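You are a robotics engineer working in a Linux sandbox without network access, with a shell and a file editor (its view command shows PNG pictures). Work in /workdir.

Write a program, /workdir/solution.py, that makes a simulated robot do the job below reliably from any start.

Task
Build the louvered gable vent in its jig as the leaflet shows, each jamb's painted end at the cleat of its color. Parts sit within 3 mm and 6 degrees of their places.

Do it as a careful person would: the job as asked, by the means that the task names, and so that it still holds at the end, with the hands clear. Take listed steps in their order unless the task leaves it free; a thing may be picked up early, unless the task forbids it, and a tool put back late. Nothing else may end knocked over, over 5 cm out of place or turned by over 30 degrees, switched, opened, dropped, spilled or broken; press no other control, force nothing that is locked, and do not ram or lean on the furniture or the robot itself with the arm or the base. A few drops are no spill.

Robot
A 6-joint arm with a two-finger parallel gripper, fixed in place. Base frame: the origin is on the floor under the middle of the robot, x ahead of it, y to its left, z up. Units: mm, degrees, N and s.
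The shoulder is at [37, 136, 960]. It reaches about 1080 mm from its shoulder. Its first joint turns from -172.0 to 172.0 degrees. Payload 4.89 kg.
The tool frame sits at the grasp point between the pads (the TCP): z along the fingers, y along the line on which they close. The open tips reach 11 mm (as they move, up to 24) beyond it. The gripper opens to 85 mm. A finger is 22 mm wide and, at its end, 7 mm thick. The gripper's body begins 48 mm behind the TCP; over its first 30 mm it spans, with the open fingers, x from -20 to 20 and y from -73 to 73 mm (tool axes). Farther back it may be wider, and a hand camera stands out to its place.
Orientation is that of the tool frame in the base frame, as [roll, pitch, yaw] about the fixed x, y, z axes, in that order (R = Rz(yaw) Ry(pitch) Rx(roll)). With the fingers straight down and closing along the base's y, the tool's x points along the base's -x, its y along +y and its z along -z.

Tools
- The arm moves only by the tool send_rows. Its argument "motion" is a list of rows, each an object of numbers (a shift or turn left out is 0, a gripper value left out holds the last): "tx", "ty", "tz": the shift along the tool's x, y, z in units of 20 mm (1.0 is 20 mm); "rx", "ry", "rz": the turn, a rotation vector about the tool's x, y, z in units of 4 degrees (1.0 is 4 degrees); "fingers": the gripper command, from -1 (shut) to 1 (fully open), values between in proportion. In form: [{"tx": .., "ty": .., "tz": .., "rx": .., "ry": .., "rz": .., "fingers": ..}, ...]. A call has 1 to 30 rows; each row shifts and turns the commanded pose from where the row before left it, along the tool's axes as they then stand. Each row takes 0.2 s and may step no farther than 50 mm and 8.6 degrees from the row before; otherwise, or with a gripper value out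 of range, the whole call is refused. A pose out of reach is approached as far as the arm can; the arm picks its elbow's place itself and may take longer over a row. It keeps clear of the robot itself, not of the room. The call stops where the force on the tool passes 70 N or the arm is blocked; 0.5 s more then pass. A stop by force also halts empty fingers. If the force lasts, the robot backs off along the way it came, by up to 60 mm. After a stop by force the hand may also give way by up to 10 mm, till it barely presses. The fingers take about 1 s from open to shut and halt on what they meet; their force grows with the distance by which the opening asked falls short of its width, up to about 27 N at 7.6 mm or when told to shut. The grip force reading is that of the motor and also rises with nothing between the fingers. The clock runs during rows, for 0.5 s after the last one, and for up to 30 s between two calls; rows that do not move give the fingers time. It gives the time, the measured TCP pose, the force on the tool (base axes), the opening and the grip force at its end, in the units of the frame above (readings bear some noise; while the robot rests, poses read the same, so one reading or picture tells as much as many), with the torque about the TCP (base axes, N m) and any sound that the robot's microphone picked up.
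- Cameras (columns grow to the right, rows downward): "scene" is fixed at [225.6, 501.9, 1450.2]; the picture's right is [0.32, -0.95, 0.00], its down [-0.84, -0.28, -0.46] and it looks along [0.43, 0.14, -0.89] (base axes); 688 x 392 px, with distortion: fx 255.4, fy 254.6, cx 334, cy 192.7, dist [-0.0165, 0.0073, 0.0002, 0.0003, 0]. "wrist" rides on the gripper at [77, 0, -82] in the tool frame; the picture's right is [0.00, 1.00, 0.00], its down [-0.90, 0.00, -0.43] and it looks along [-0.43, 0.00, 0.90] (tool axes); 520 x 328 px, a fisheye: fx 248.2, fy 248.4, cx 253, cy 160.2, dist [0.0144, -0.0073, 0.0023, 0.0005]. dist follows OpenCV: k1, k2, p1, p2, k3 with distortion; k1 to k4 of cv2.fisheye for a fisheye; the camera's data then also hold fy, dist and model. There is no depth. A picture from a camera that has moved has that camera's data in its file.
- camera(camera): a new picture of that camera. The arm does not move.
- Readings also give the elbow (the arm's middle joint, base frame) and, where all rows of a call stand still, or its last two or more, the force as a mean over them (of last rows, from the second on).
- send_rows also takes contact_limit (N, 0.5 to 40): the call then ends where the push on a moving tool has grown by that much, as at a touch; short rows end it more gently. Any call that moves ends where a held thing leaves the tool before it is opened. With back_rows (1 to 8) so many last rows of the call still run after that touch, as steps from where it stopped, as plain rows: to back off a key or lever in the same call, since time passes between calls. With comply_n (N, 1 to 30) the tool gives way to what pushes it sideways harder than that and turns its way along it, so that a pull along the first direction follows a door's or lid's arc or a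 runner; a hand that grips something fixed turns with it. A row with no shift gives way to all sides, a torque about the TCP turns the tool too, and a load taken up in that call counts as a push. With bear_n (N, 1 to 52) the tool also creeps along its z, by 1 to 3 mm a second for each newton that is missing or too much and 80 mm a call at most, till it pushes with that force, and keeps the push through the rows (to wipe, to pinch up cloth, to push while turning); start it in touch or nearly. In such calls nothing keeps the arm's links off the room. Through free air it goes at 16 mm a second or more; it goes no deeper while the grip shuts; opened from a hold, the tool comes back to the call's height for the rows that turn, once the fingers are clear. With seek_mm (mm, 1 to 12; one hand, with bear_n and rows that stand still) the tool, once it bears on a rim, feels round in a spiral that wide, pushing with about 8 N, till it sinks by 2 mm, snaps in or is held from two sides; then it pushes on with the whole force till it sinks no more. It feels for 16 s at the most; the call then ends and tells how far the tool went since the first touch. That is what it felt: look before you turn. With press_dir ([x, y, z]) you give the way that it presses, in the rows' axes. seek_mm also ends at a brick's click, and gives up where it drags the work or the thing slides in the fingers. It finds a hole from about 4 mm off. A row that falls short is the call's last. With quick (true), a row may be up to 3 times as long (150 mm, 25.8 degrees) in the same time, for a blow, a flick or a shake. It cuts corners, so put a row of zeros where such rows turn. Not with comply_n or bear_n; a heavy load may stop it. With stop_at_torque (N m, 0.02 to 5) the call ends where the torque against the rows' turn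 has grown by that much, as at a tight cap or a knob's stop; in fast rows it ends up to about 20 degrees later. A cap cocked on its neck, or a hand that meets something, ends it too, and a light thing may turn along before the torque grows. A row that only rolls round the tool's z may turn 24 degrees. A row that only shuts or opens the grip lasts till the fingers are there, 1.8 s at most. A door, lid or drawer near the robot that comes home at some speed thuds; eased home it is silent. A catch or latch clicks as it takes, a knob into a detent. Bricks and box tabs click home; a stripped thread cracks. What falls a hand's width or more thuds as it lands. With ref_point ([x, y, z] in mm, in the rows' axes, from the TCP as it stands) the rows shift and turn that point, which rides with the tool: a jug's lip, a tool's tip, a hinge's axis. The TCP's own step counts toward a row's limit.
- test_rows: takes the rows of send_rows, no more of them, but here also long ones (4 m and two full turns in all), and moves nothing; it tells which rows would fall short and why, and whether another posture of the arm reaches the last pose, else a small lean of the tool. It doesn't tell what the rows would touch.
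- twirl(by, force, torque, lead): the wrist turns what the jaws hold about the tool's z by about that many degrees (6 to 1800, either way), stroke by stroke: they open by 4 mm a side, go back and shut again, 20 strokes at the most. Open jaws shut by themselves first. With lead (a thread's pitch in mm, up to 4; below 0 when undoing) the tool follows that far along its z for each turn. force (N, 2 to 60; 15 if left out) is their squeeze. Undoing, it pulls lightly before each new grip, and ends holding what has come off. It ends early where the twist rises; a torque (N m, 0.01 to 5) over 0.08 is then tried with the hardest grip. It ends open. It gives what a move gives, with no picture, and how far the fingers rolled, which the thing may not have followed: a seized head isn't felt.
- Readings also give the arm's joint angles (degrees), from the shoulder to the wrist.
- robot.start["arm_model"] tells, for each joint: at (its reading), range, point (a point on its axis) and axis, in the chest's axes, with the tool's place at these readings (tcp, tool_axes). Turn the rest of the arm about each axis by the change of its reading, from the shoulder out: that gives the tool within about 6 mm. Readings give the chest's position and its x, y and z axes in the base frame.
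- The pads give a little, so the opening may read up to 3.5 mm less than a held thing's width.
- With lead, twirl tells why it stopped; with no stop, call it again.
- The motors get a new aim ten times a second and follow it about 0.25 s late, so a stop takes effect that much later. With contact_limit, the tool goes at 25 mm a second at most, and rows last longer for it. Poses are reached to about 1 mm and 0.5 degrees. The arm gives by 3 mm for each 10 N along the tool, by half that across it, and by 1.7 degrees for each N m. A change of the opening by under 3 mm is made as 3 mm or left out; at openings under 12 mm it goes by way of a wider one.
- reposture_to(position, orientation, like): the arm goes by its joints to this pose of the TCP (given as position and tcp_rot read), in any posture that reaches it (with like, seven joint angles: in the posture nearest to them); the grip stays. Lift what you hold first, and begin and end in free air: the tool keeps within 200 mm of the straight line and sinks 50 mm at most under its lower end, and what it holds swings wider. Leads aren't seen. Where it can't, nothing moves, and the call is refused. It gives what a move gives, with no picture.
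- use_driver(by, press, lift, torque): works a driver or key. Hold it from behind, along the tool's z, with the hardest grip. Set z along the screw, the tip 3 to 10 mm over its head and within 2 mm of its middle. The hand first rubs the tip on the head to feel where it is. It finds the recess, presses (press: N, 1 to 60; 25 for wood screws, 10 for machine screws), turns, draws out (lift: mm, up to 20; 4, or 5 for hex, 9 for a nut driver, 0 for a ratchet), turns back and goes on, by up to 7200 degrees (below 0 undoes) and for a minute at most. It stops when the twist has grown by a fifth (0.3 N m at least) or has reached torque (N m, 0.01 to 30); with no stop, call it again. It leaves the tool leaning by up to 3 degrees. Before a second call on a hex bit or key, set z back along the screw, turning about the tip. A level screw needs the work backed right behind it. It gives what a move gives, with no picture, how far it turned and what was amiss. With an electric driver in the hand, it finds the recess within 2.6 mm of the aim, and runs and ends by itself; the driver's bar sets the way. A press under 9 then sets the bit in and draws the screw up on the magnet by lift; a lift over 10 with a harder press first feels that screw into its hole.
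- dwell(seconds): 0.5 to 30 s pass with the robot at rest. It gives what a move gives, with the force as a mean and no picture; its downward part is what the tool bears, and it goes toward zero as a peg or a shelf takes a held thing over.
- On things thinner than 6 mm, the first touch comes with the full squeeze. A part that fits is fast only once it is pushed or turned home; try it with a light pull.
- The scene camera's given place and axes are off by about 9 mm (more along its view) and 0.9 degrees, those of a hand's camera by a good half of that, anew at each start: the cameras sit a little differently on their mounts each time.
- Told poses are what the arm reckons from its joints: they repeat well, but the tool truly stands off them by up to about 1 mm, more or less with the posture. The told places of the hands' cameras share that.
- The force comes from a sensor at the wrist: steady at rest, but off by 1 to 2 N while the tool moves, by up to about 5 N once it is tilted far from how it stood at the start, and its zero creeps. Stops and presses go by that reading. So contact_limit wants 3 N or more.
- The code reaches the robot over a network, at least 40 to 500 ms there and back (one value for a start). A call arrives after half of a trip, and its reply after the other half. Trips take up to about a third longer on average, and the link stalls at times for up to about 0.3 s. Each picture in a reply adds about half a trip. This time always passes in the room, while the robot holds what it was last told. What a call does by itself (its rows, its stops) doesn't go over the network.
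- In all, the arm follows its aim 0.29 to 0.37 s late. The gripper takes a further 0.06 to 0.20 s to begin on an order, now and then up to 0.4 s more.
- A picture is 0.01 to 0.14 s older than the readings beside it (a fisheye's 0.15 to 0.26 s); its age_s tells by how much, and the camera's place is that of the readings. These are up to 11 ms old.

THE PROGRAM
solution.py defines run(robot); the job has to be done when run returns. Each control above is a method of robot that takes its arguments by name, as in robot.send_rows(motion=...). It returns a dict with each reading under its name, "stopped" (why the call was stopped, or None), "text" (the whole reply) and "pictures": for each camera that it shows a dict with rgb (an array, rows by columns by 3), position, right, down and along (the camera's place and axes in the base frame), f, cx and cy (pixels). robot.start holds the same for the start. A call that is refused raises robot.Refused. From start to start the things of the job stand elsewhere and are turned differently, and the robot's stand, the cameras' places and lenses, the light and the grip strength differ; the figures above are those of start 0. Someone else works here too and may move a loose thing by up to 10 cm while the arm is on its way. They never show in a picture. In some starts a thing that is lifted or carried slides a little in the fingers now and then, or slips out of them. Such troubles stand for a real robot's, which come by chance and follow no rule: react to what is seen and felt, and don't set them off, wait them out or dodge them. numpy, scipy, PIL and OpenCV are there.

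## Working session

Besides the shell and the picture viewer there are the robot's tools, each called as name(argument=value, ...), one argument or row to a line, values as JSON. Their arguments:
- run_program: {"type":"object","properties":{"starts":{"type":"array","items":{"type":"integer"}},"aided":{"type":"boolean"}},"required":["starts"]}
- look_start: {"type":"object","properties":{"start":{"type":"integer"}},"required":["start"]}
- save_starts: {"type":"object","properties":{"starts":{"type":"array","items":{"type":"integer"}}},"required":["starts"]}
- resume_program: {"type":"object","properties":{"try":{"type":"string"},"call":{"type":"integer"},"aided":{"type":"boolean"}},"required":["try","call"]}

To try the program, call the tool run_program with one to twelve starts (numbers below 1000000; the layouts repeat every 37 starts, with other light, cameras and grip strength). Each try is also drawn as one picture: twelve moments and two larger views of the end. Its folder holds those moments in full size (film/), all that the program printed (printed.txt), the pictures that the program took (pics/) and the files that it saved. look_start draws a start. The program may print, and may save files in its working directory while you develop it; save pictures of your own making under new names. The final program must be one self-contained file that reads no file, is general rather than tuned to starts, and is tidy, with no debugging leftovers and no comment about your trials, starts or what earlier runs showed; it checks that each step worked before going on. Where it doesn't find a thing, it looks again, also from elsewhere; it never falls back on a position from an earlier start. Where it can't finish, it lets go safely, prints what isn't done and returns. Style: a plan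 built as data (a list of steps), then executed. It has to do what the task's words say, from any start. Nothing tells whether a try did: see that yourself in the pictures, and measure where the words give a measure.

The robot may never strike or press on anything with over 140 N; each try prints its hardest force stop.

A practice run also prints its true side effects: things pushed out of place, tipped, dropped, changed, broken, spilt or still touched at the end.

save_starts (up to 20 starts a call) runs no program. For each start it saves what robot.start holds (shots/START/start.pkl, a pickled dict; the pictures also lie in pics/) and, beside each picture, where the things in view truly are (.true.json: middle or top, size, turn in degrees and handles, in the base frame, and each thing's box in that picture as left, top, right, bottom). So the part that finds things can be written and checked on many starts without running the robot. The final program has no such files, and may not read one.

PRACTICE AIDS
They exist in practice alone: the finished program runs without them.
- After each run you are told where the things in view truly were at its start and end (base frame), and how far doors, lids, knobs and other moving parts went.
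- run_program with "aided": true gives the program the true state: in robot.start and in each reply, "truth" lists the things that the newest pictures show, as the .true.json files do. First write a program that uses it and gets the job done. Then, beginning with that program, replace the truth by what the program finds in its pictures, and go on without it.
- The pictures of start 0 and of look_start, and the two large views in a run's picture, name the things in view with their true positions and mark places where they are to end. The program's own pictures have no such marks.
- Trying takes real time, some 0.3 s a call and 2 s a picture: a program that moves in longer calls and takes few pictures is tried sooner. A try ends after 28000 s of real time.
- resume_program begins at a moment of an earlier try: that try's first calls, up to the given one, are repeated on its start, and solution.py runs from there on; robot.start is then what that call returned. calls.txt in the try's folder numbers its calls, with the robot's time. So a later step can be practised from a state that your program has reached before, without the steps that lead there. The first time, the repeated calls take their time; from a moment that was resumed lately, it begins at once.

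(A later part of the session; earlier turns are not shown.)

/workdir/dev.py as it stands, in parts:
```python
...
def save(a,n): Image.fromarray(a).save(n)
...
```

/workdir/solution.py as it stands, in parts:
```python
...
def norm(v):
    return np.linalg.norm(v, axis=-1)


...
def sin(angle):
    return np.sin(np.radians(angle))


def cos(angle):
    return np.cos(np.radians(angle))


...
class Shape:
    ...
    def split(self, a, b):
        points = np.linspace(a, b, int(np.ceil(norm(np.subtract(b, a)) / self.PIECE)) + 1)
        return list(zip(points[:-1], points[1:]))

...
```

run_program(
  starts=[184,185,186,187,188,189,190,191,192,193,194,195],
)

```text
start 184: the program ran to its end; ended at 605 s after 286 calls; force stops 0; side effects: none; picture: runs/038_start184/film.png
truly, at the start (base frame, mm): red tipped jamb middle [358.0, 526.0, 773.0], turned -41.0 degrees; blue tipped jamb middle [688.0, 403.0, 773.0], turned -28.0 degrees; louver slat middle [727.0, 158.0, 772.0], turned -40.0 degrees; louver slat middle [757.0, 193.0, 772.0], turned -40.0 degrees; louver slat middle [787.0, 228.0, 772.0], turned -40.0 degrees; louver slat middle [817.0, 263.0, 772.0], turned -40.0 degrees; thick frame rail middle [847.0, 298.0, 771.0], turned -40.0 degrees; thick frame rail middle [876.0, 333.0, 771.0], turned -40.0 degrees; face frame middle [286.0, 695.0, 747.0], turned -143.0 degrees
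truly, at the end (base frame, mm): red tipped jamb middle [449.0, 530.0, 785.0], turned -46.0 degrees; blue tipped jamb middle [590.0, 384.0, 785.0], turned -46.0 degrees; louver slat middle [481.0, 418.0, 781.0], turned -46.0 degrees; louver slat middle [507.0, 443.0, 781.0], turned -46.0 degrees; louver slat middle [532.0, 468.0, 781.0], turned -46.0 degrees; louver slat middle [558.0, 494.0, 781.0], turned -46.0 degrees; thick frame rail middle [454.0, 393.0, 783.0], turned -46.0 degrees; thick frame rail middle [586.0, 520.0, 783.0], turned -46.0 degrees; face frame middle [519.0, 456.0, 815.0], turned 134.0 degrees; slat stand middle [802.0, 246.0, 751.0], turned -40.0 degrees
The vent is built.

start 185: the program ran to its end; ended at 588 s after 282 calls; force stops 0; side effects: none; picture: runs/038_start185/film.png
truly, at the start (base frame, mm): red tipped jamb middle [371.0, 702.0, 773.0], turned -40.0 degrees; blue tipped jamb middle [603.0, 451.0, 773.0], turned 136.0 degrees; louver slat middle [677.0, 279.0, 772.0], turned -49.0 degrees; louver slat middle [711.0, 309.0, 772.0], turned -49.0 degrees; louver slat middle [746.0, 340.0, 772.0], turned -49.0 degrees; louver slat middle [780.0, 370.0, 772.0], turned -49.0 degrees; thick frame rail middle [815.0, 400.0, 771.0], turned -49.0 degrees; thick frame rail middle [866.0, 542.0, 765.0], turned -35.0 degrees; face frame middle [235.0, 776.0, 747.0], turned -131.0 degrees
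truly, at the end (base frame, mm): red tipped jamb middle [443.0, 646.0, 785.0], turned -41.0 degrees; blue tipped jamb middle [597.0, 514.0, 785.0], turned -41.0 degrees; louver slat middle [484.0, 539.0, 781.0], turned -41.0 degrees; louver slat middle [508.0, 567.0, 781.0], turned -41.0 degrees; louver slat middle [531.0, 594.0, 781.0], turned -41.0 degrees; louver slat middle [555.0, 621.0, 781.0], turned -41.0 degrees; thick frame rail middle [460.0, 511.0, 783.0], turned -41.0 degrees; thick frame rail middle [581.0, 650.0, 783.0], turned -41.0 degrees; face frame middle [520.0, 580.0, 815.0], turned 140.0 degrees; slat stand middle [763.0, 355.0, 751.0], turned -49.0 degrees
The vent is built.

start 186: the program ran to its end; ended at 697 s after 321 calls; force stops 0; side effects: none; picture: runs/038_start186/film.png
truly, at the start (base frame, mm): red tipped jamb middle [294.0, 627.0, 773.0], turned -57.0 degrees; blue tipped jamb middle [591.0, 453.0, 773.0], turned -52.0 degrees; louver slat middle [606.0, 217.0, 772.0], turned -36.0 degrees; louver slat middle [633.0, 255.0, 772.0], turned -36.0 degrees; louver slat middle [660.0, 292.0, 772.0], turned -36.0 degrees; louver slat middle [687.0, 329.0, 772.0], turned -36.0 degrees; thick frame rail middle [714.0, 367.0, 771.0], turned -36.0 degrees; thick frame rail middle [840.0, 457.0, 765.0], turned 141.0 degrees; face frame middle [181.0, 768.0, 747.0], turned 53.0 degrees
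truly, at the end (base frame, mm): red tipped jamb middle [373.0, 614.0, 785.0], turned -43.0 degrees; blue tipped jamb middle [521.0, 477.0, 785.0], turned -43.0 degrees; louver slat middle [410.0, 505.0, 781.0], turned -43.0 degrees; louver slat middle [435.0, 532.0, 781.0], turned -43.0 degrees; louver slat middle [459.0, 558.0, 781.0], turned -43.0 degrees; louver slat middle [483.0, 585.0, 781.0], turned -43.0 degrees; thick frame rail middle [385.0, 478.0, 783.0], turned -43.0 degrees; thick frame rail middle [510.0, 613.0, 783.0], turned 137.0 degrees; face frame middle [447.0, 546.0, 815.0], turned -43.0 degrees; slat stand middle [674.0, 311.0, 751.0], turned -36.0 degrees
face frame: the fingers met something on their way to the frame
The vent is built.

start 187: the program ran to its end; ended at 647 s after 278 calls; force stops 0; side effects: none; picture: runs/038_start187/film.png
truly, at the start (base frame, mm): red tipped jamb middle [497.0, 627.0, 773.0], turned -47.0 degrees; blue tipped jamb middle [822.0, 522.0, 773.0], turned -146.0 degrees; louver slat middle [703.0, 207.0, 772.0], turned -42.0 degrees; louver slat middle [734.0, 241.0, 772.0], turned -42.0 degrees; louver slat middle [765.0, 275.0, 772.0], turned -42.0 degrees; louver slat middle [796.0, 309.0, 772.0], turned -42.0 degrees; thick frame rail middle [827.0, 343.0, 771.0], turned -42.0 degrees; thick frame rail middle [995.0, 375.0, 765.0], turned -44.0 degrees; face frame middle [405.0, 804.0, 747.0], turned -130.0 degrees
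truly, at the end (base frame, mm): red tipped jamb middle [531.0, 590.0, 785.0], turned -46.0 degrees; blue tipped jamb middle [672.0, 444.0, 785.0], turned -46.0 degrees; louver slat middle [563.0, 479.0, 781.0], turned -46.0 degrees; louver slat middle [588.0, 505.0, 781.0], turned -46.0 degrees; louver slat middle [615.0, 529.0, 781.0], turned -46.0 degrees; louver slat middle [640.0, 555.0, 781.0], turned -46.0 degrees; thick frame rail middle [536.0, 453.0, 783.0], turned -46.0 degrees; thick frame rail middle [667.0, 582.0, 783.0], turned -46.0 degrees; face frame middle [602.0, 516.0, 815.0], turned 134.0 degrees; slat stand middle [780.0, 291.0, 751.0], turned -42.0 degrees
The vent is built.

start 188: the program ran to its end; ended at 644 s after 295 calls; force stops 0; side effects: none; picture: runs/038_start188/film.png
truly, at the start (base frame, mm): red tipped jamb middle [288.0, 620.0, 773.0], turned -47.0 degrees; blue tipped jamb middle [645.0, 481.0, 773.0], turned -44.0 degrees; louver slat middle [597.0, 209.0, 772.0], turned -50.0 degrees; louver slat middle [632.0, 239.0, 772.0], turned -50.0 degrees; louver slat middle [668.0, 268.0, 772.0], turned -50.0 degrees; louver slat middle [703.0, 298.0, 772.0], turned -50.0 degrees; thick frame rail middle [817.0, 432.0, 765.0], turned 137.0 degrees; thick frame rail middle [773.0, 357.0, 771.0], turned -50.0 degrees; face frame middle [219.0, 794.0, 747.0], turned -51.0 degrees
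truly, at the end (base frame, mm): red tipped jamb middle [367.0, 616.0, 785.0], turned -44.0 degrees; blue tipped jamb middle [513.0, 475.0, 785.0], turned -44.0 degrees; louver slat middle [401.0, 507.0, 781.0], turned -44.0 degrees; louver slat middle [427.0, 532.0, 781.0], turned -44.0 degrees; louver slat middle [451.0, 559.0, 781.0], turned -44.0 degrees; louver slat middle [477.0, 584.0, 781.0], turned -44.0 degrees; thick frame rail middle [504.0, 612.0, 783.0], turned 136.0 degrees; thick frame rail middle [376.0, 480.0, 783.0], turned -44.0 degrees; face frame middle [440.0, 546.0, 815.0], turned 136.0 degrees; slat stand middle [685.0, 283.0, 751.0], turned -50.0 degrees
The vent is built.

start 189: the program ran to its end; ended at 693 s after 290 calls; force stops 0; side effects: none; picture: runs/038_start189/film.png
truly, at the start (base frame, mm): red tipped jamb middle [357.0, 672.0, 773.0], turned 148.0 degrees; blue tipped jamb middle [551.0, 413.0, 773.0], turned -40.0 degrees; louver slat middle [668.0, 224.0, 772.0], turned -27.0 degrees; louver slat middle [689.0, 265.0, 772.0], turned -27.0 degrees; louver slat middle [710.0, 306.0, 772.0], turned -27.0 degrees; louver slat middle [731.0, 347.0, 772.0], turned -27.0 degrees; thick frame rail middle [752.0, 388.0, 771.0], turned -27.0 degrees; thick frame rail middle [872.0, 515.0, 765.0], turned 160.0 degrees; face frame middle [215.0, 783.0, 747.0], turned -40.0 degrees
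truly, at the end (base frame, mm): red tipped jamb middle [391.0, 612.0, 785.0], turned -39.0 degrees; blue tipped jamb middle [548.0, 485.0, 785.0], turned -39.0 degrees; louver slat middle [435.0, 506.0, 781.0], turned -39.0 degrees; louver slat middle [458.0, 534.0, 781.0], turned -39.0 degrees; louver slat middle [481.0, 561.0, 781.0], turned -39.0 degrees; louver slat middle [503.0, 590.0, 781.0], turned -39.0 degrees; thick frame rail middle [412.0, 477.0, 783.0], turned -39.0 degrees; thick frame rail middle [528.0, 620.0, 783.0], turned 141.0 degrees; face frame middle [469.0, 548.0, 815.0], turned 141.0 degrees; slat stand middle [721.0, 326.0, 751.0], turned -27.0 degrees
The vent is built.

start 190: the program ran to its end; ended at 755 s after 342 calls; force stops 0; side effects: none; picture: runs/038_start190/film.png
truly, at the start (base frame, mm): red tipped jamb middle [448.0, 663.0, 773.0], turned -52.0 degrees; blue tipped jamb middle [688.0, 381.0, 773.0], turned -47.0 degrees; louver slat middle [769.0, 211.0, 772.0], turned -33.0 degrees; louver slat middle [794.0, 250.0, 772.0], turned -33.0 degrees; louver slat middle [819.0, 289.0, 772.0], turned -33.0 degrees; louver slat middle [844.0, 327.0, 772.0], turned -33.0 degrees; thick frame rail middle [869.0, 366.0, 771.0], turned -33.0 degrees; thick frame rail middle [893.0, 405.0, 771.0], turned -33.0 degrees; face frame middle [298.0, 755.0, 747.0], turned -49.0 degrees; slat stand middle [831.0, 308.0, 751.0], turned -33.0 degrees
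truly, at the end (base frame, mm): red tipped jamb middle [477.0, 607.0, 785.0], turned -47.0 degrees; blue tipped jamb middle [615.0, 458.0, 785.0], turned -47.0 degrees; louver slat middle [506.0, 496.0, 781.0], turned -47.0 degrees; louver slat middle [532.0, 520.0, 781.0], turned -47.0 degrees; louver slat middle [559.0, 545.0, 781.0], turned -47.0 degrees; louver slat middle [585.0, 569.0, 781.0], turned -47.0 degrees; thick frame rail middle [478.0, 471.0, 783.0], turned -47.0 degrees; thick frame rail middle [613.0, 595.0, 783.0], turned -47.0 degrees; face frame middle [545.0, 533.0, 815.0], turned 132.0 degrees; slat stand middle [831.0, 308.0, 751.0], turned -33.0 degrees
face frame: the arm stopped in row 7: the held thing left the tool; the commanded pose is now the measured one
The vent is built.

start 191: the program ran to its end; ended at 970 s after 439 calls; force stops 0; side effects: none; picture: runs/038_start191/film.png
truly, at the start (base frame, mm): red tipped jamb middle [378.0, 533.0, 773.0], turned 138.0 degrees; blue tipped jamb middle [684.0, 398.0, 773.0], turned -50.0 degrees; louver slat middle [691.0, 191.0, 772.0], turned -48.0 degrees; louver slat middle [726.0, 222.0, 772.0], turned -48.0 degrees; louver slat middle [760.0, 253.0, 772.0], turned -48.0 degrees; louver slat middle [794.0, 283.0, 772.0], turned -48.0 degrees; thick frame rail middle [908.0, 481.0, 765.0], turned 164.0 degrees; thick frame rail middle [863.0, 345.0, 771.0], turned -48.0 degrees; face frame middle [294.0, 721.0, 747.0], turned -48.0 degrees; slat stand middle [777.0, 268.0, 751.0], turned -48.0 degrees
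truly, at the end (base frame, mm): red tipped jamb middle [466.0, 565.0, 785.0], turned -43.0 degrees; blue tipped jamb middle [613.0, 426.0, 785.0], turned -43.0 degrees; louver slat middle [502.0, 455.0, 781.0], turned -43.0 degrees; louver slat middle [527.0, 482.0, 781.0], turned -43.0 degrees; louver slat middle [552.0, 507.0, 781.0], turned -43.0 degrees; louver slat middle [576.0, 534.0, 781.0], turned -43.0 degrees; thick frame rail middle [603.0, 562.0, 783.0], turned 137.0 degrees; face frame middle [540.0, 495.0, 815.0], turned 137.0 degrees; slat stand middle [777.0, 268.0, 751.0], turned -48.0 degrees
red tipped jamb: the red jamb was not gripped at the right place
red tipped jamb: the red jamb was not gripped at the right place
third slat: the arm stopped in row 5: the held thing left the tool; the commanded pose is now the measured one
face frame: the arm stopped in row 9: the held thing left the tool; the commanded pose is now the measured one
The vent is built.

start 192: the program ran to its end; ended at 678 s after 331 calls; force stops 0; side effects: none; picture: runs/038_start192/film.png
truly, at the start (base frame, mm): red tipped jamb middle [331.0, 732.0, 773.0], turned -49.0 degrees; blue tipped jamb middle [673.0, 589.0, 773.0], turned -50.0 degrees; louver slat middle [588.0, 284.0, 772.0], turned -44.0 degrees; louver slat middle [620.0, 317.0, 772.0], turned -44.0 degrees; louver slat middle [652.0, 350.0, 772.0], turned -44.0 degrees; louver slat middle [684.0, 384.0, 772.0], turned -44.0 degrees; thick frame rail middle [715.0, 417.0, 771.0], turned -44.0 degrees; thick frame rail middle [889.0, 452.0, 765.0], turned -33.0 degrees; face frame middle [257.0, 892.0, 747.0], turned -48.0 degrees; slat stand middle [668.0, 367.0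, 751.0], turned -44.0 degrees; red test cap middle [838.0, 68.0, 752.0], turned -136.0 degrees
truly, at the end (base frame, mm): red tipped jamb middle [404.0, 700.0, 785.0], turned -46.0 degrees; blue tipped jamb middle [545.0, 554.0, 785.0], turned -46.0 degrees; louver slat middle [436.0, 588.0, 781.0], turned -46.0 degrees; louver slat middle [461.0, 614.0, 781.0], turned -46.0 degrees; louver slat middle [487.0, 639.0, 781.0], turned -46.0 degrees; louver slat middle [513.0, 664.0, 781.0], turned -46.0 degrees; thick frame rail middle [409.0, 562.0, 783.0], turned -46.0 degrees; thick frame rail middle [541.0, 691.0, 783.0], turned -46.0 degrees; face frame middle [474.0, 627.0, 815.0], turned 134.0 degrees; slat stand middle [668.0, 367.0, 751.0], turned -44.0 degrees
face frame: the arm stopped in row 6: the held thing left the tool; the commanded pose is now the measured one
The vent is built.

start 193: the program ran to its end; ended at 603 s after 306 calls; force stops 0; side effects: none; picture: runs/038_start193/film.png
truly, at the start (base frame, mm): red tipped jamb middle [329.0, 641.0, 773.0], turned -40.0 degrees; blue tipped jamb middle [664.0, 455.0, 773.0], turned 151.0 degrees; louver slat middle [622.0, 213.0, 772.0], turned -54.0 degrees; louver slat middle [660.0, 240.0, 772.0], turned -54.0 degrees; louver slat middle [697.0, 266.0, 772.0], turned -54.0 degrees; louver slat middle [735.0, 293.0, 772.0], turned -54.0 degrees; thick frame rail middle [875.0, 449.0, 765.0], turned -10.0 degrees; thick frame rail middle [809.0, 347.0, 771.0], turned -54.0 degrees; face frame middle [199.0, 744.0, 747.0], turned -45.0 degrees
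truly, at the end (base frame, mm): red tipped jamb middle [409.0, 604.0, 785.0], turned -45.0 degrees; blue tipped jamb middle [553.0, 462.0, 785.0], turned -45.0 degrees; louver slat middle [443.0, 494.0, 781.0], turned -45.0 degrees; louver slat middle [468.0, 520.0, 781.0], turned -45.0 degrees; louver slat middle [493.0, 546.0, 781.0], turned -45.0 degrees; louver slat middle [519.0, 571.0, 781.0], turned -45.0 degrees; thick frame rail middle [546.0, 598.0, 783.0], turned -45.0 degrees; thick frame rail middle [416.0, 468.0, 783.0], turned -45.0 degrees; face frame middle [482.0, 533.0, 815.0], turned 136.0 degrees; slat stand middle [716.0, 280.0, 751.0], turned -54.0 degrees
The vent is built.

start 194: the program ran to its end; ended at 601 s after 279 calls; force stops 0; side effects: none; picture: runs/038_start194/film.png
truly, at the start (base frame, mm): red tipped jamb middle [430.0, 487.0, 773.0], turned 123.0 degrees; blue tipped jamb middle [711.0, 311.0, 773.0], turned 123.0 degrees; louver slat middle [731.0, 88.0, 772.0], turned -55.0 degrees; louver slat middle [769.0, 114.0, 772.0], turned -55.0 degrees; louver slat middle [807.0, 141.0, 772.0], turned -55.0 degrees; louver slat middle [844.0, 167.0, 772.0], turned -55.0 degrees; thick frame rail middle [882.0, 193.0, 771.0], turned -55.0 degrees; thick frame rail middle [920.0, 220.0, 771.0], turned -55.0 degrees; face frame middle [359.0, 666.0, 747.0], turned -49.0 degrees; slat stand middle [825.0, 154.0, 751.0], turned -55.0 degrees
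truly, at the end (base frame, mm): red tipped jamb middle [520.0, 489.0, 785.0], turned -50.0 degrees; blue tipped jamb middle [651.0, 334.0, 785.0], turned -50.0 degrees; louver slat middle [544.0, 376.0, 781.0], turned -50.0 degrees; louver slat middle [572.0, 399.0, 781.0], turned -50.0 degrees; louver slat middle [598.0, 423.0, 781.0], turned -50.0 degrees; louver slat middle [626.0, 446.0, 781.0], turned -50.0 degrees; thick frame rail middle [515.0, 353.0, 783.0], turned -50.0 degrees; thick frame rail middle [656.0, 471.0, 783.0], turned -50.0 degrees; face frame middle [586.0, 411.0, 815.0], turned -50.0 degrees; slat stand middle [826.0, 154.0, 751.0], turned -55.0 degrees
The vent is built.

start 195: the program ran to its end; ended at 598 s after 306 calls; force stops 0; side effects: none; picture: runs/038_start195/film.png
truly, at the start (base frame, mm): red tipped jamb middle [509.0, 637.0, 773.0], turned -53.0 degrees; blue tipped jamb middle [748.0, 391.0, 773.0], turned -66.0 degrees; louver slat middle [771.0, 201.0, 772.0], turned -53.0 degrees; louver slat middle [808.0, 229.0, 772.0], turned -53.0 degrees; louver slat middle [845.0, 257.0, 772.0], turned -53.0 degrees; louver slat middle [881.0, 284.0, 772.0], turned -53.0 degrees; thick frame rail middle [918.0, 312.0, 771.0], turned -53.0 degrees; thick frame rail middle [841.0, 586.0, 765.0], turned 126.0 degrees; face frame middle [432.0, 789.0, 747.0], turned -50.0 degrees
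truly, at the end (base frame, mm): red tipped jamb middle [594.0, 615.0, 785.0], turned -52.0 degrees; blue tipped jamb middle [719.0, 456.0, 785.0], turned -52.0 degrees; louver slat middle [614.0, 502.0, 781.0], turned -52.0 degrees; louver slat middle [642.0, 524.0, 781.0], turned -52.0 degrees; louver slat middle [670.0, 547.0, 781.0], turned -52.0 degrees; louver slat middle [699.0, 569.0, 781.0], turned -52.0 degrees; thick frame rail middle [584.0, 479.0, 783.0], turned -52.0 degrees; thick frame rail middle [729.0, 593.0, 783.0], turned 128.0 degrees; face frame middle [656.0, 535.0, 815.0], turned 128.0 degrees; slat stand middle [863.0, 270.0, 751.0], turned -53.0 degrees
The vent is built.
```

View /workdir/runs/038_start191/film.png

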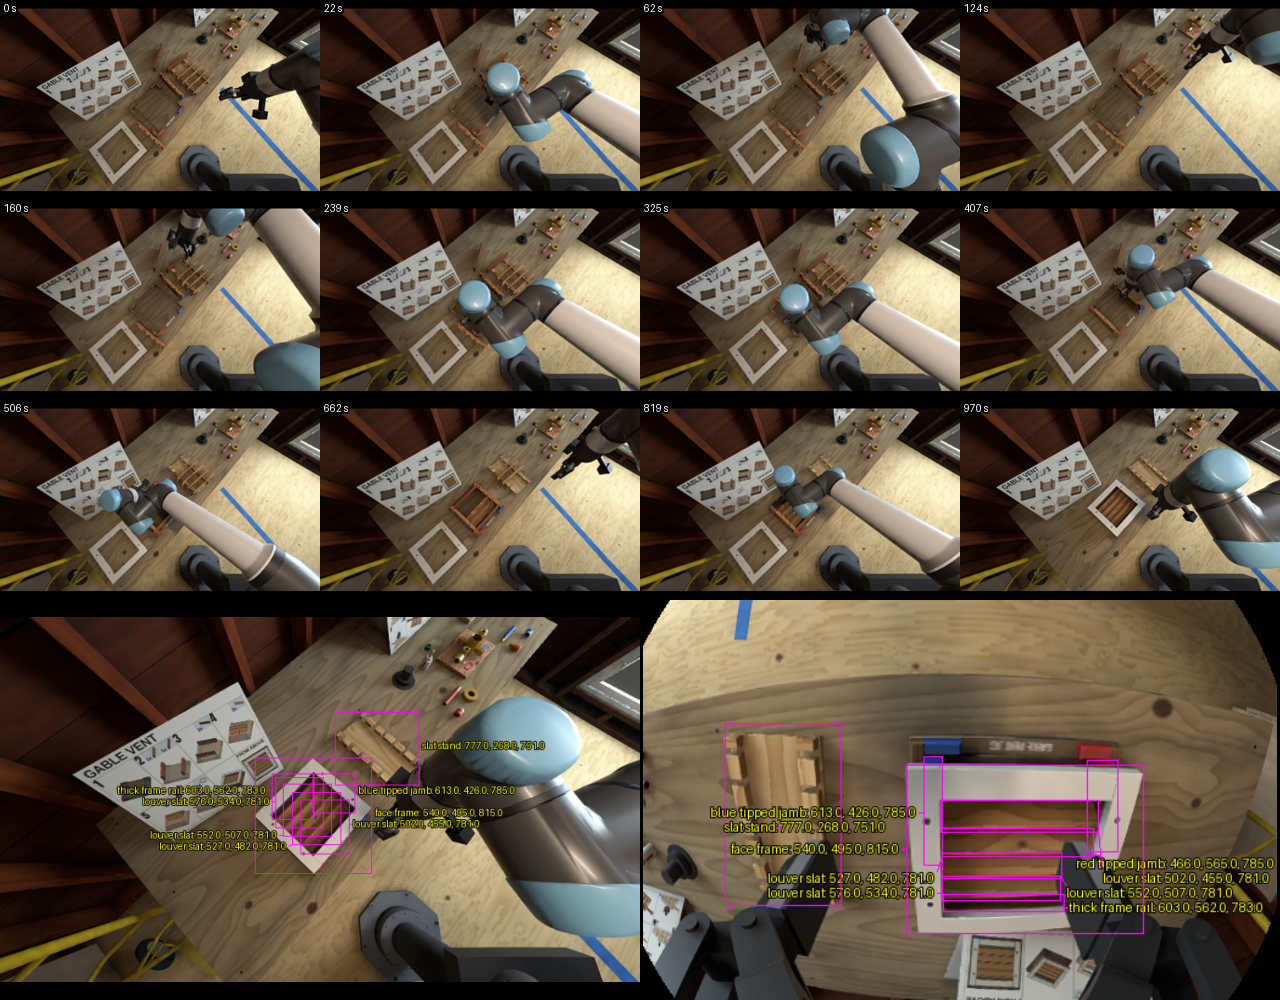

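```bash
cd /workdir && ls runs/038_start191 && ls runs/038_start191/pics | grep png | tail -50 | tr '\n' ' '; cat post.py | head -30; cat jigs.py | head -30; head -c 600 jigs.json
```

```text
calls.txt
film
film.png
pics
printed.txt
solution.py
273_wrist.png 277_wrist.png 279_wrist.png 287_wrist.png 308_wrist.png 310_wrist.png 314_wrist.png 316_wrist.png 322_wrist.png 324_wrist.png 327_wrist.png 329_wrist.png 331_wrist.png 333_wrist.png 335_wrist.png 337_wrist.png 339_wrist.png 341_wrist.png 344_wrist.png 346_wrist.png 349_wrist.png 353_wrist.png 355_wrist.png 360_wrist.png 378_wrist.png 380_wrist.png 385_wrist.png 387_wrist.png 391_wrist.png 408_wrist.png 411_wrist.png 415_wrist.png 417_wrist.png 422_wrist.png 424_wrist.png 426_wrist.png 429_wrist.png 431_wrist.png 433_wrist.png 435_wrist.png 437_wrist.png 439_wrist.png 441_wrist.png 443_wrist.png 445_wrist.png 447_wrist.png 452_wrist.png 454_wrist.png 461_wrist.png 480_wrist.png from dev import *
run=sys.argv[1]
L=pickle.load(open(f'runs/{run}/log.pkl','rb'))
class R: start=L[0][2]
self=arm=Arm(R)
for c in map(int,sys.argv[2:]):
    o=L[c][2]
    if 'position' not in o: continue
    tool=tool_pose(o)
    x, z = tool[:3, 0], tool[:3, 2]
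    wrist = tool[:3, 3] - self.hand_length * z - self.hub
    swing = np.arctan2(wrist[1], wrist[0]) - np.arcsin(min(1, self.aside / norm(wrist[:2])))
    across = np.array([-np.sin(swing), np.cos(swing), 0])
    crank = unit(np.cross(z, across))
    end, outward = wrist - self.aside * across - self.crank * crank, np.cross(across, Z)
    print(c,len(L[c][1].get('motion',[])),o['time'],'end',(end@outward).round(),end[2].round(),o['joint angles'],o['position'],o['tcp_rot'],o['force'],o['finger_gap'])
from util import *
out={}
for s in range(37):
    p=load(s)['pictures']['scene']; a=p['rgb'].astype(float)+6
    red=(a[...,0]/a[...,1]>1.9)&(a[...,1]/a[...,2]<1.2)&(a[...,0]>50); blue=(a[...,2]/a[...,0]>1.35)&(a[...,2]>35)
    def blobs(m):
        n,l,st,c=cv2.connectedComponentsWithStats(m.astype(np.uint8)); o=[]
        for i in range(1,n):
            if st[i,4]>8:
                r=rays(p,c[i]); P=p['position']+r*(764-p['position'][2])/r[2]; o.append(P)
        return o
    best=None
    for r in blobs(red):
        for b in blobs(blue):
            d=np.linalg.norm(r-b)
            if abs(d-181)<18:
                q=(r+b)/2+np.linspace(-35,35,30)[:,None]*(b-r)/d-Z*12; ey=np.cross(Z,(b-r)/d)
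                val=lambda o:np.mean([a[int(min(391,max(0,v))),int(min(687,max(0,u)))].min() for u,v in project(p,q+ey*o)+.5])
                sc=max(val(o) for o in (-3,0,3))/max(val(15),val(-15))
                if best is None or sc>best[0]: best=(sc,(r+b)/2+ey*120,np.degrees(np.arctan2(*(b-r)[1::-1])))
    if best:
        c=best[1]; az=np.degrees(np.arctan2(c[1],c[0]-60)); out[s]=(c[0],c[1],best[2])
        print(s,round(best[0],2),c[:2].round(),round(best[2]),'dist',round(np.hypot(c[0]-60,c[1])),'y axis - radial',round((best[2]+90-az+180)%360-180))
    else: print(s,None)
json.dump(out,open('jigs.json','w'))
{"0": [524.5582709126895, 577.4636956772168, -41.16182810643109], "1": [438.75369079241034, 551.5184679235647, -42.39070828129932], "2": [605.0623417216111, 499.29592656099226, -45.41017223200188], "3": [426.70646787013186, 543.9563253733759, -43.510277682036175], "4": [483.67538640363904, 552.8007036972235, -39.07264773696711], "5": [536.5337569932061, 510.3900533880845, -45.96758029444987], "6": [542.4534693329983, 502.33622445387033, -43.4340193290212], "7": [472.7781202183896, 625.5792950692615, -46.36745895688203], "8": [492.1607898420393, 534.1817582503915, -44.22851452973032], "9": [591
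```

```bash
cd /workdir && ls runs/038_start191/pics | grep png | head -50 | tr '\n' ' '; python -c "
from PIL import Image
import os
r='runs/038_start191/pics/'
al=sorted(f[:-4] for f in os.listdir(r) if f.endswith('wrist.png'))
fs=['429_wrist','461_wrist',al[13],al[14],al[27],al[28]]
print(fs)
W=Image.new('RGB',(780*2,492*3))
for i,f in enumerate(fs):
    W.paste(Image.open(r+f+'.png').convert('RGB').resize((780,492),Image.LANCZOS),(780*(i%2),492*(i//2)))
W.save('v.png')"
```

```text
000_scene.png 000_wrist.png 001_scene.png 004_wrist.png 006_wrist.png 009_wrist.png 011_wrist.png 014_wrist.png 016_wrist.png 019_wrist.png 021_wrist.png 024_wrist.png 027_wrist.png 029_wrist.png 032_wrist.png 036_wrist.png 041_wrist.png 048_wrist.png 051_wrist.png 053_wrist.png 056_wrist.png 058_wrist.png 061_wrist.png 063_wrist.png 066_wrist.png 068_wrist.png 070_wrist.png 073_wrist.png 075_wrist.png 079_wrist.png 083_wrist.png 090_wrist.png 092_wrist.png 094_wrist.png 097_wrist.png 099_wrist.png 101_wrist.png 103_wrist.png 106_wrist.png 108_wrist.png 110_wrist.png 113_wrist.png 115_wrist.png 119_wrist.png 123_wrist.png 125_wrist.png 131_wrist.png 150_wrist.png 154_wrist.png 158_wrist.png ['429_wrist', '461_wrist', '036_wrist', '041_wrist', '079_wrist', '083_wrist']
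```

View /workdir/v.png

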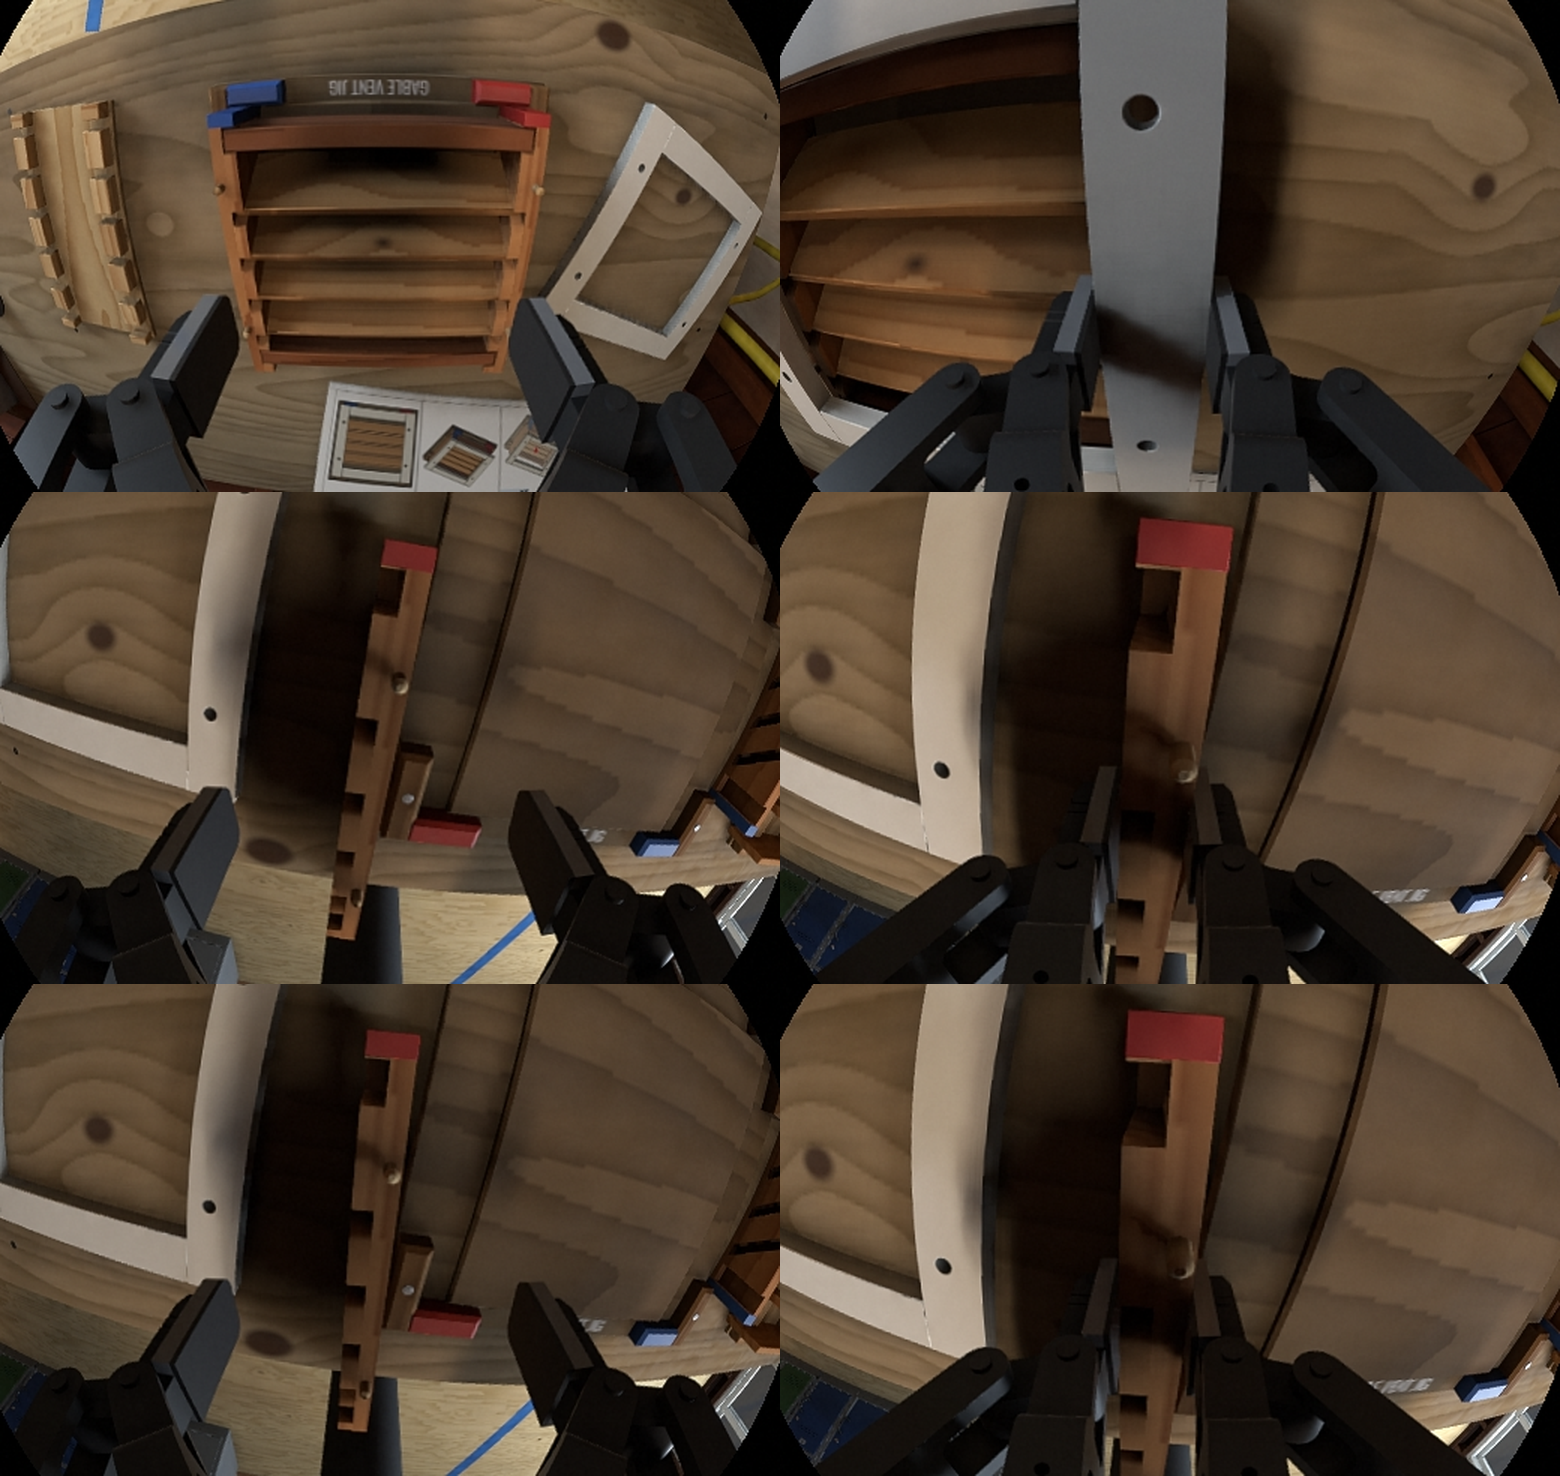

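```bash
cd /workdir && cat runs/038_start191/printed.txt | cut -c1-200; cat > meas.py <<'EOF'
import numpy as np
D={184:"449,530,785,-46;590,384,785,-46;481,418,781,-46;507,443,781,-46;532,468,781,-46;558,494,781,-46;454,393,783,-46;586,520,783,-46;519,456,815,134",
185:"443,646,785,-41;597,514,785,-41;484,539,781,-41;508,567,781,-41;531,594,781,-41;555,621,781,-41;460,511,783,-41;581,650,783,-41;520,580,815,140",
186:"373,614,785,-43;521,477,785,-43;410,505,781,-43;435,532,781,-43;459,558,781,-43;483,585,781,-43;385,478,783,-43;510,613,783,137;447,546,815,-43",
187:"531,590,785,-46;672,444,785,-46;563,479,781,-46;588,505,781,-46;615,529,781,-46;640,555,781,-46;536,453,783,-46;667,582,783,-46;602,516,815,134",
188:"367,616,785,-44;513,475,785,-44;401,507,781,-44;427,532,781,-44;451,559,781,-44;477,584,781,-44;504,612,783,136;376,480,783,-44;440,546,815,136",
189:"391,612,785,-39;548,485,785,-39;435,506,781,-39;458,534,781,-39;481,561,781,-39;503,590,781,-39;412,477,783,-39;528,620,783,141;469,548,815,141",
190:"477,607,785,-47;615,458,785,-47;506,496,781,-47;532,520,781,-47;559,545,781,-47;585,569,781,-47;478,471,783,-47;613,595,783,-47;545,533,815,132",
191:"466,565,785,-43;613,426,785,-43;502,455,781,-43;527,482,781,-43;552,507,781,-43;576,534,781,-43;603,562,783,137;540,495,815,137",
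192:"404,700,785,-46;545,554,785,-46;436,588,781,-46;461,614,781,-46;487,639,781,-46;513,664,781,-46;409,562,783,-46;541,691,783,-46;474,627,815,134",
193:"409,604,785,-45;553,462,785,-45;443,494,781,-45;468,520,781,-45;493,546,781,-45;519,571,781,-45;546,598,783,-45;416,468,783,-45;482,533,815,136",
194:"520,489,785,-50;651,334,785,-50;544,376,781,-50;572,399,781,-50;598,423,781,-50;626,446,781,-50;515,353,783,-50;656,471,783,-50;586,411,815,-50",
195:"594,615,785,-52;719,456,785,-52;614,502,781,-52;642,524,781,-52;670,547,781,-52;699,569,781,-52;584,479,783,-52;729,593,783,128;656,535,815,128"}
try:
    from meas2 import D2; D.update(D2)
except ImportError: pass
N=np.array([(-101,0,785),(101,0,785),(0,-54,781),(0,-18,781),(0,18,781),(0,54,781),(0,-92,783),(0,92,783),(0,0,815)],float)
for s,t in D.items():
    a=np.array([[float(x) for x in p.split(',')] for p in t.split(';')])
    c=(a[0,:2]+a[1,:2])/2; d=a[1,:2]-a[0,:2]; h=np.arctan2(d[1],d[0]); R=np.array([[np.cos(h),np.sin(h)],[-np.sin(h),np.cos(h)]])
    p=np.c_[(a[:,:2]-c)@R.T,a[:,2]]
    e=np.linalg.norm(p[:,None]-N,axis=2)
    print(s,len(set(e.argmin(1))),'places; worst mm %.1f'%e.min(1).max(),'worst deg %.1f'%np.abs((a[:,3]-np.degrees(h)+90)%180-90).max())
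EOF
python meas.py; cmp solution.py runs/038_start191/solution.py && echo same
```

```text
red tipped jamb: the red jamb was not gripped at the right place
red tipped jamb: the red jamb was not gripped at the right place
third slat: the arm stopped in row 5: the held thing left the tool; the commanded pose is now the measured one
face frame: the arm stopped in row 9: the held thing left the tool; the commanded pose is now the measured one
The vent is built.
184 9 places; worst mm 1.6 worst deg 0.0
185 9 places; worst mm 1.1 worst deg 0.6
186 9 places; worst mm 0.9 worst deg 0.2
187 9 places; worst mm 1.3 worst deg 0.0
188 9 places; worst mm 1.6 worst deg 0.0
189 9 places; worst mm 1.5 worst deg 0.0
190 9 places; worst mm 1.1 worst deg 0.8
191 8 places; worst mm 1.6 worst deg 0.4
192 9 places; worst mm 1.5 worst deg 0.0
193 9 places; worst mm 1.0 worst deg 0.6
194 9 places; worst mm 1.3 worst deg 0.2
195 9 places; worst mm 0.8 worst deg 0.2
same
```

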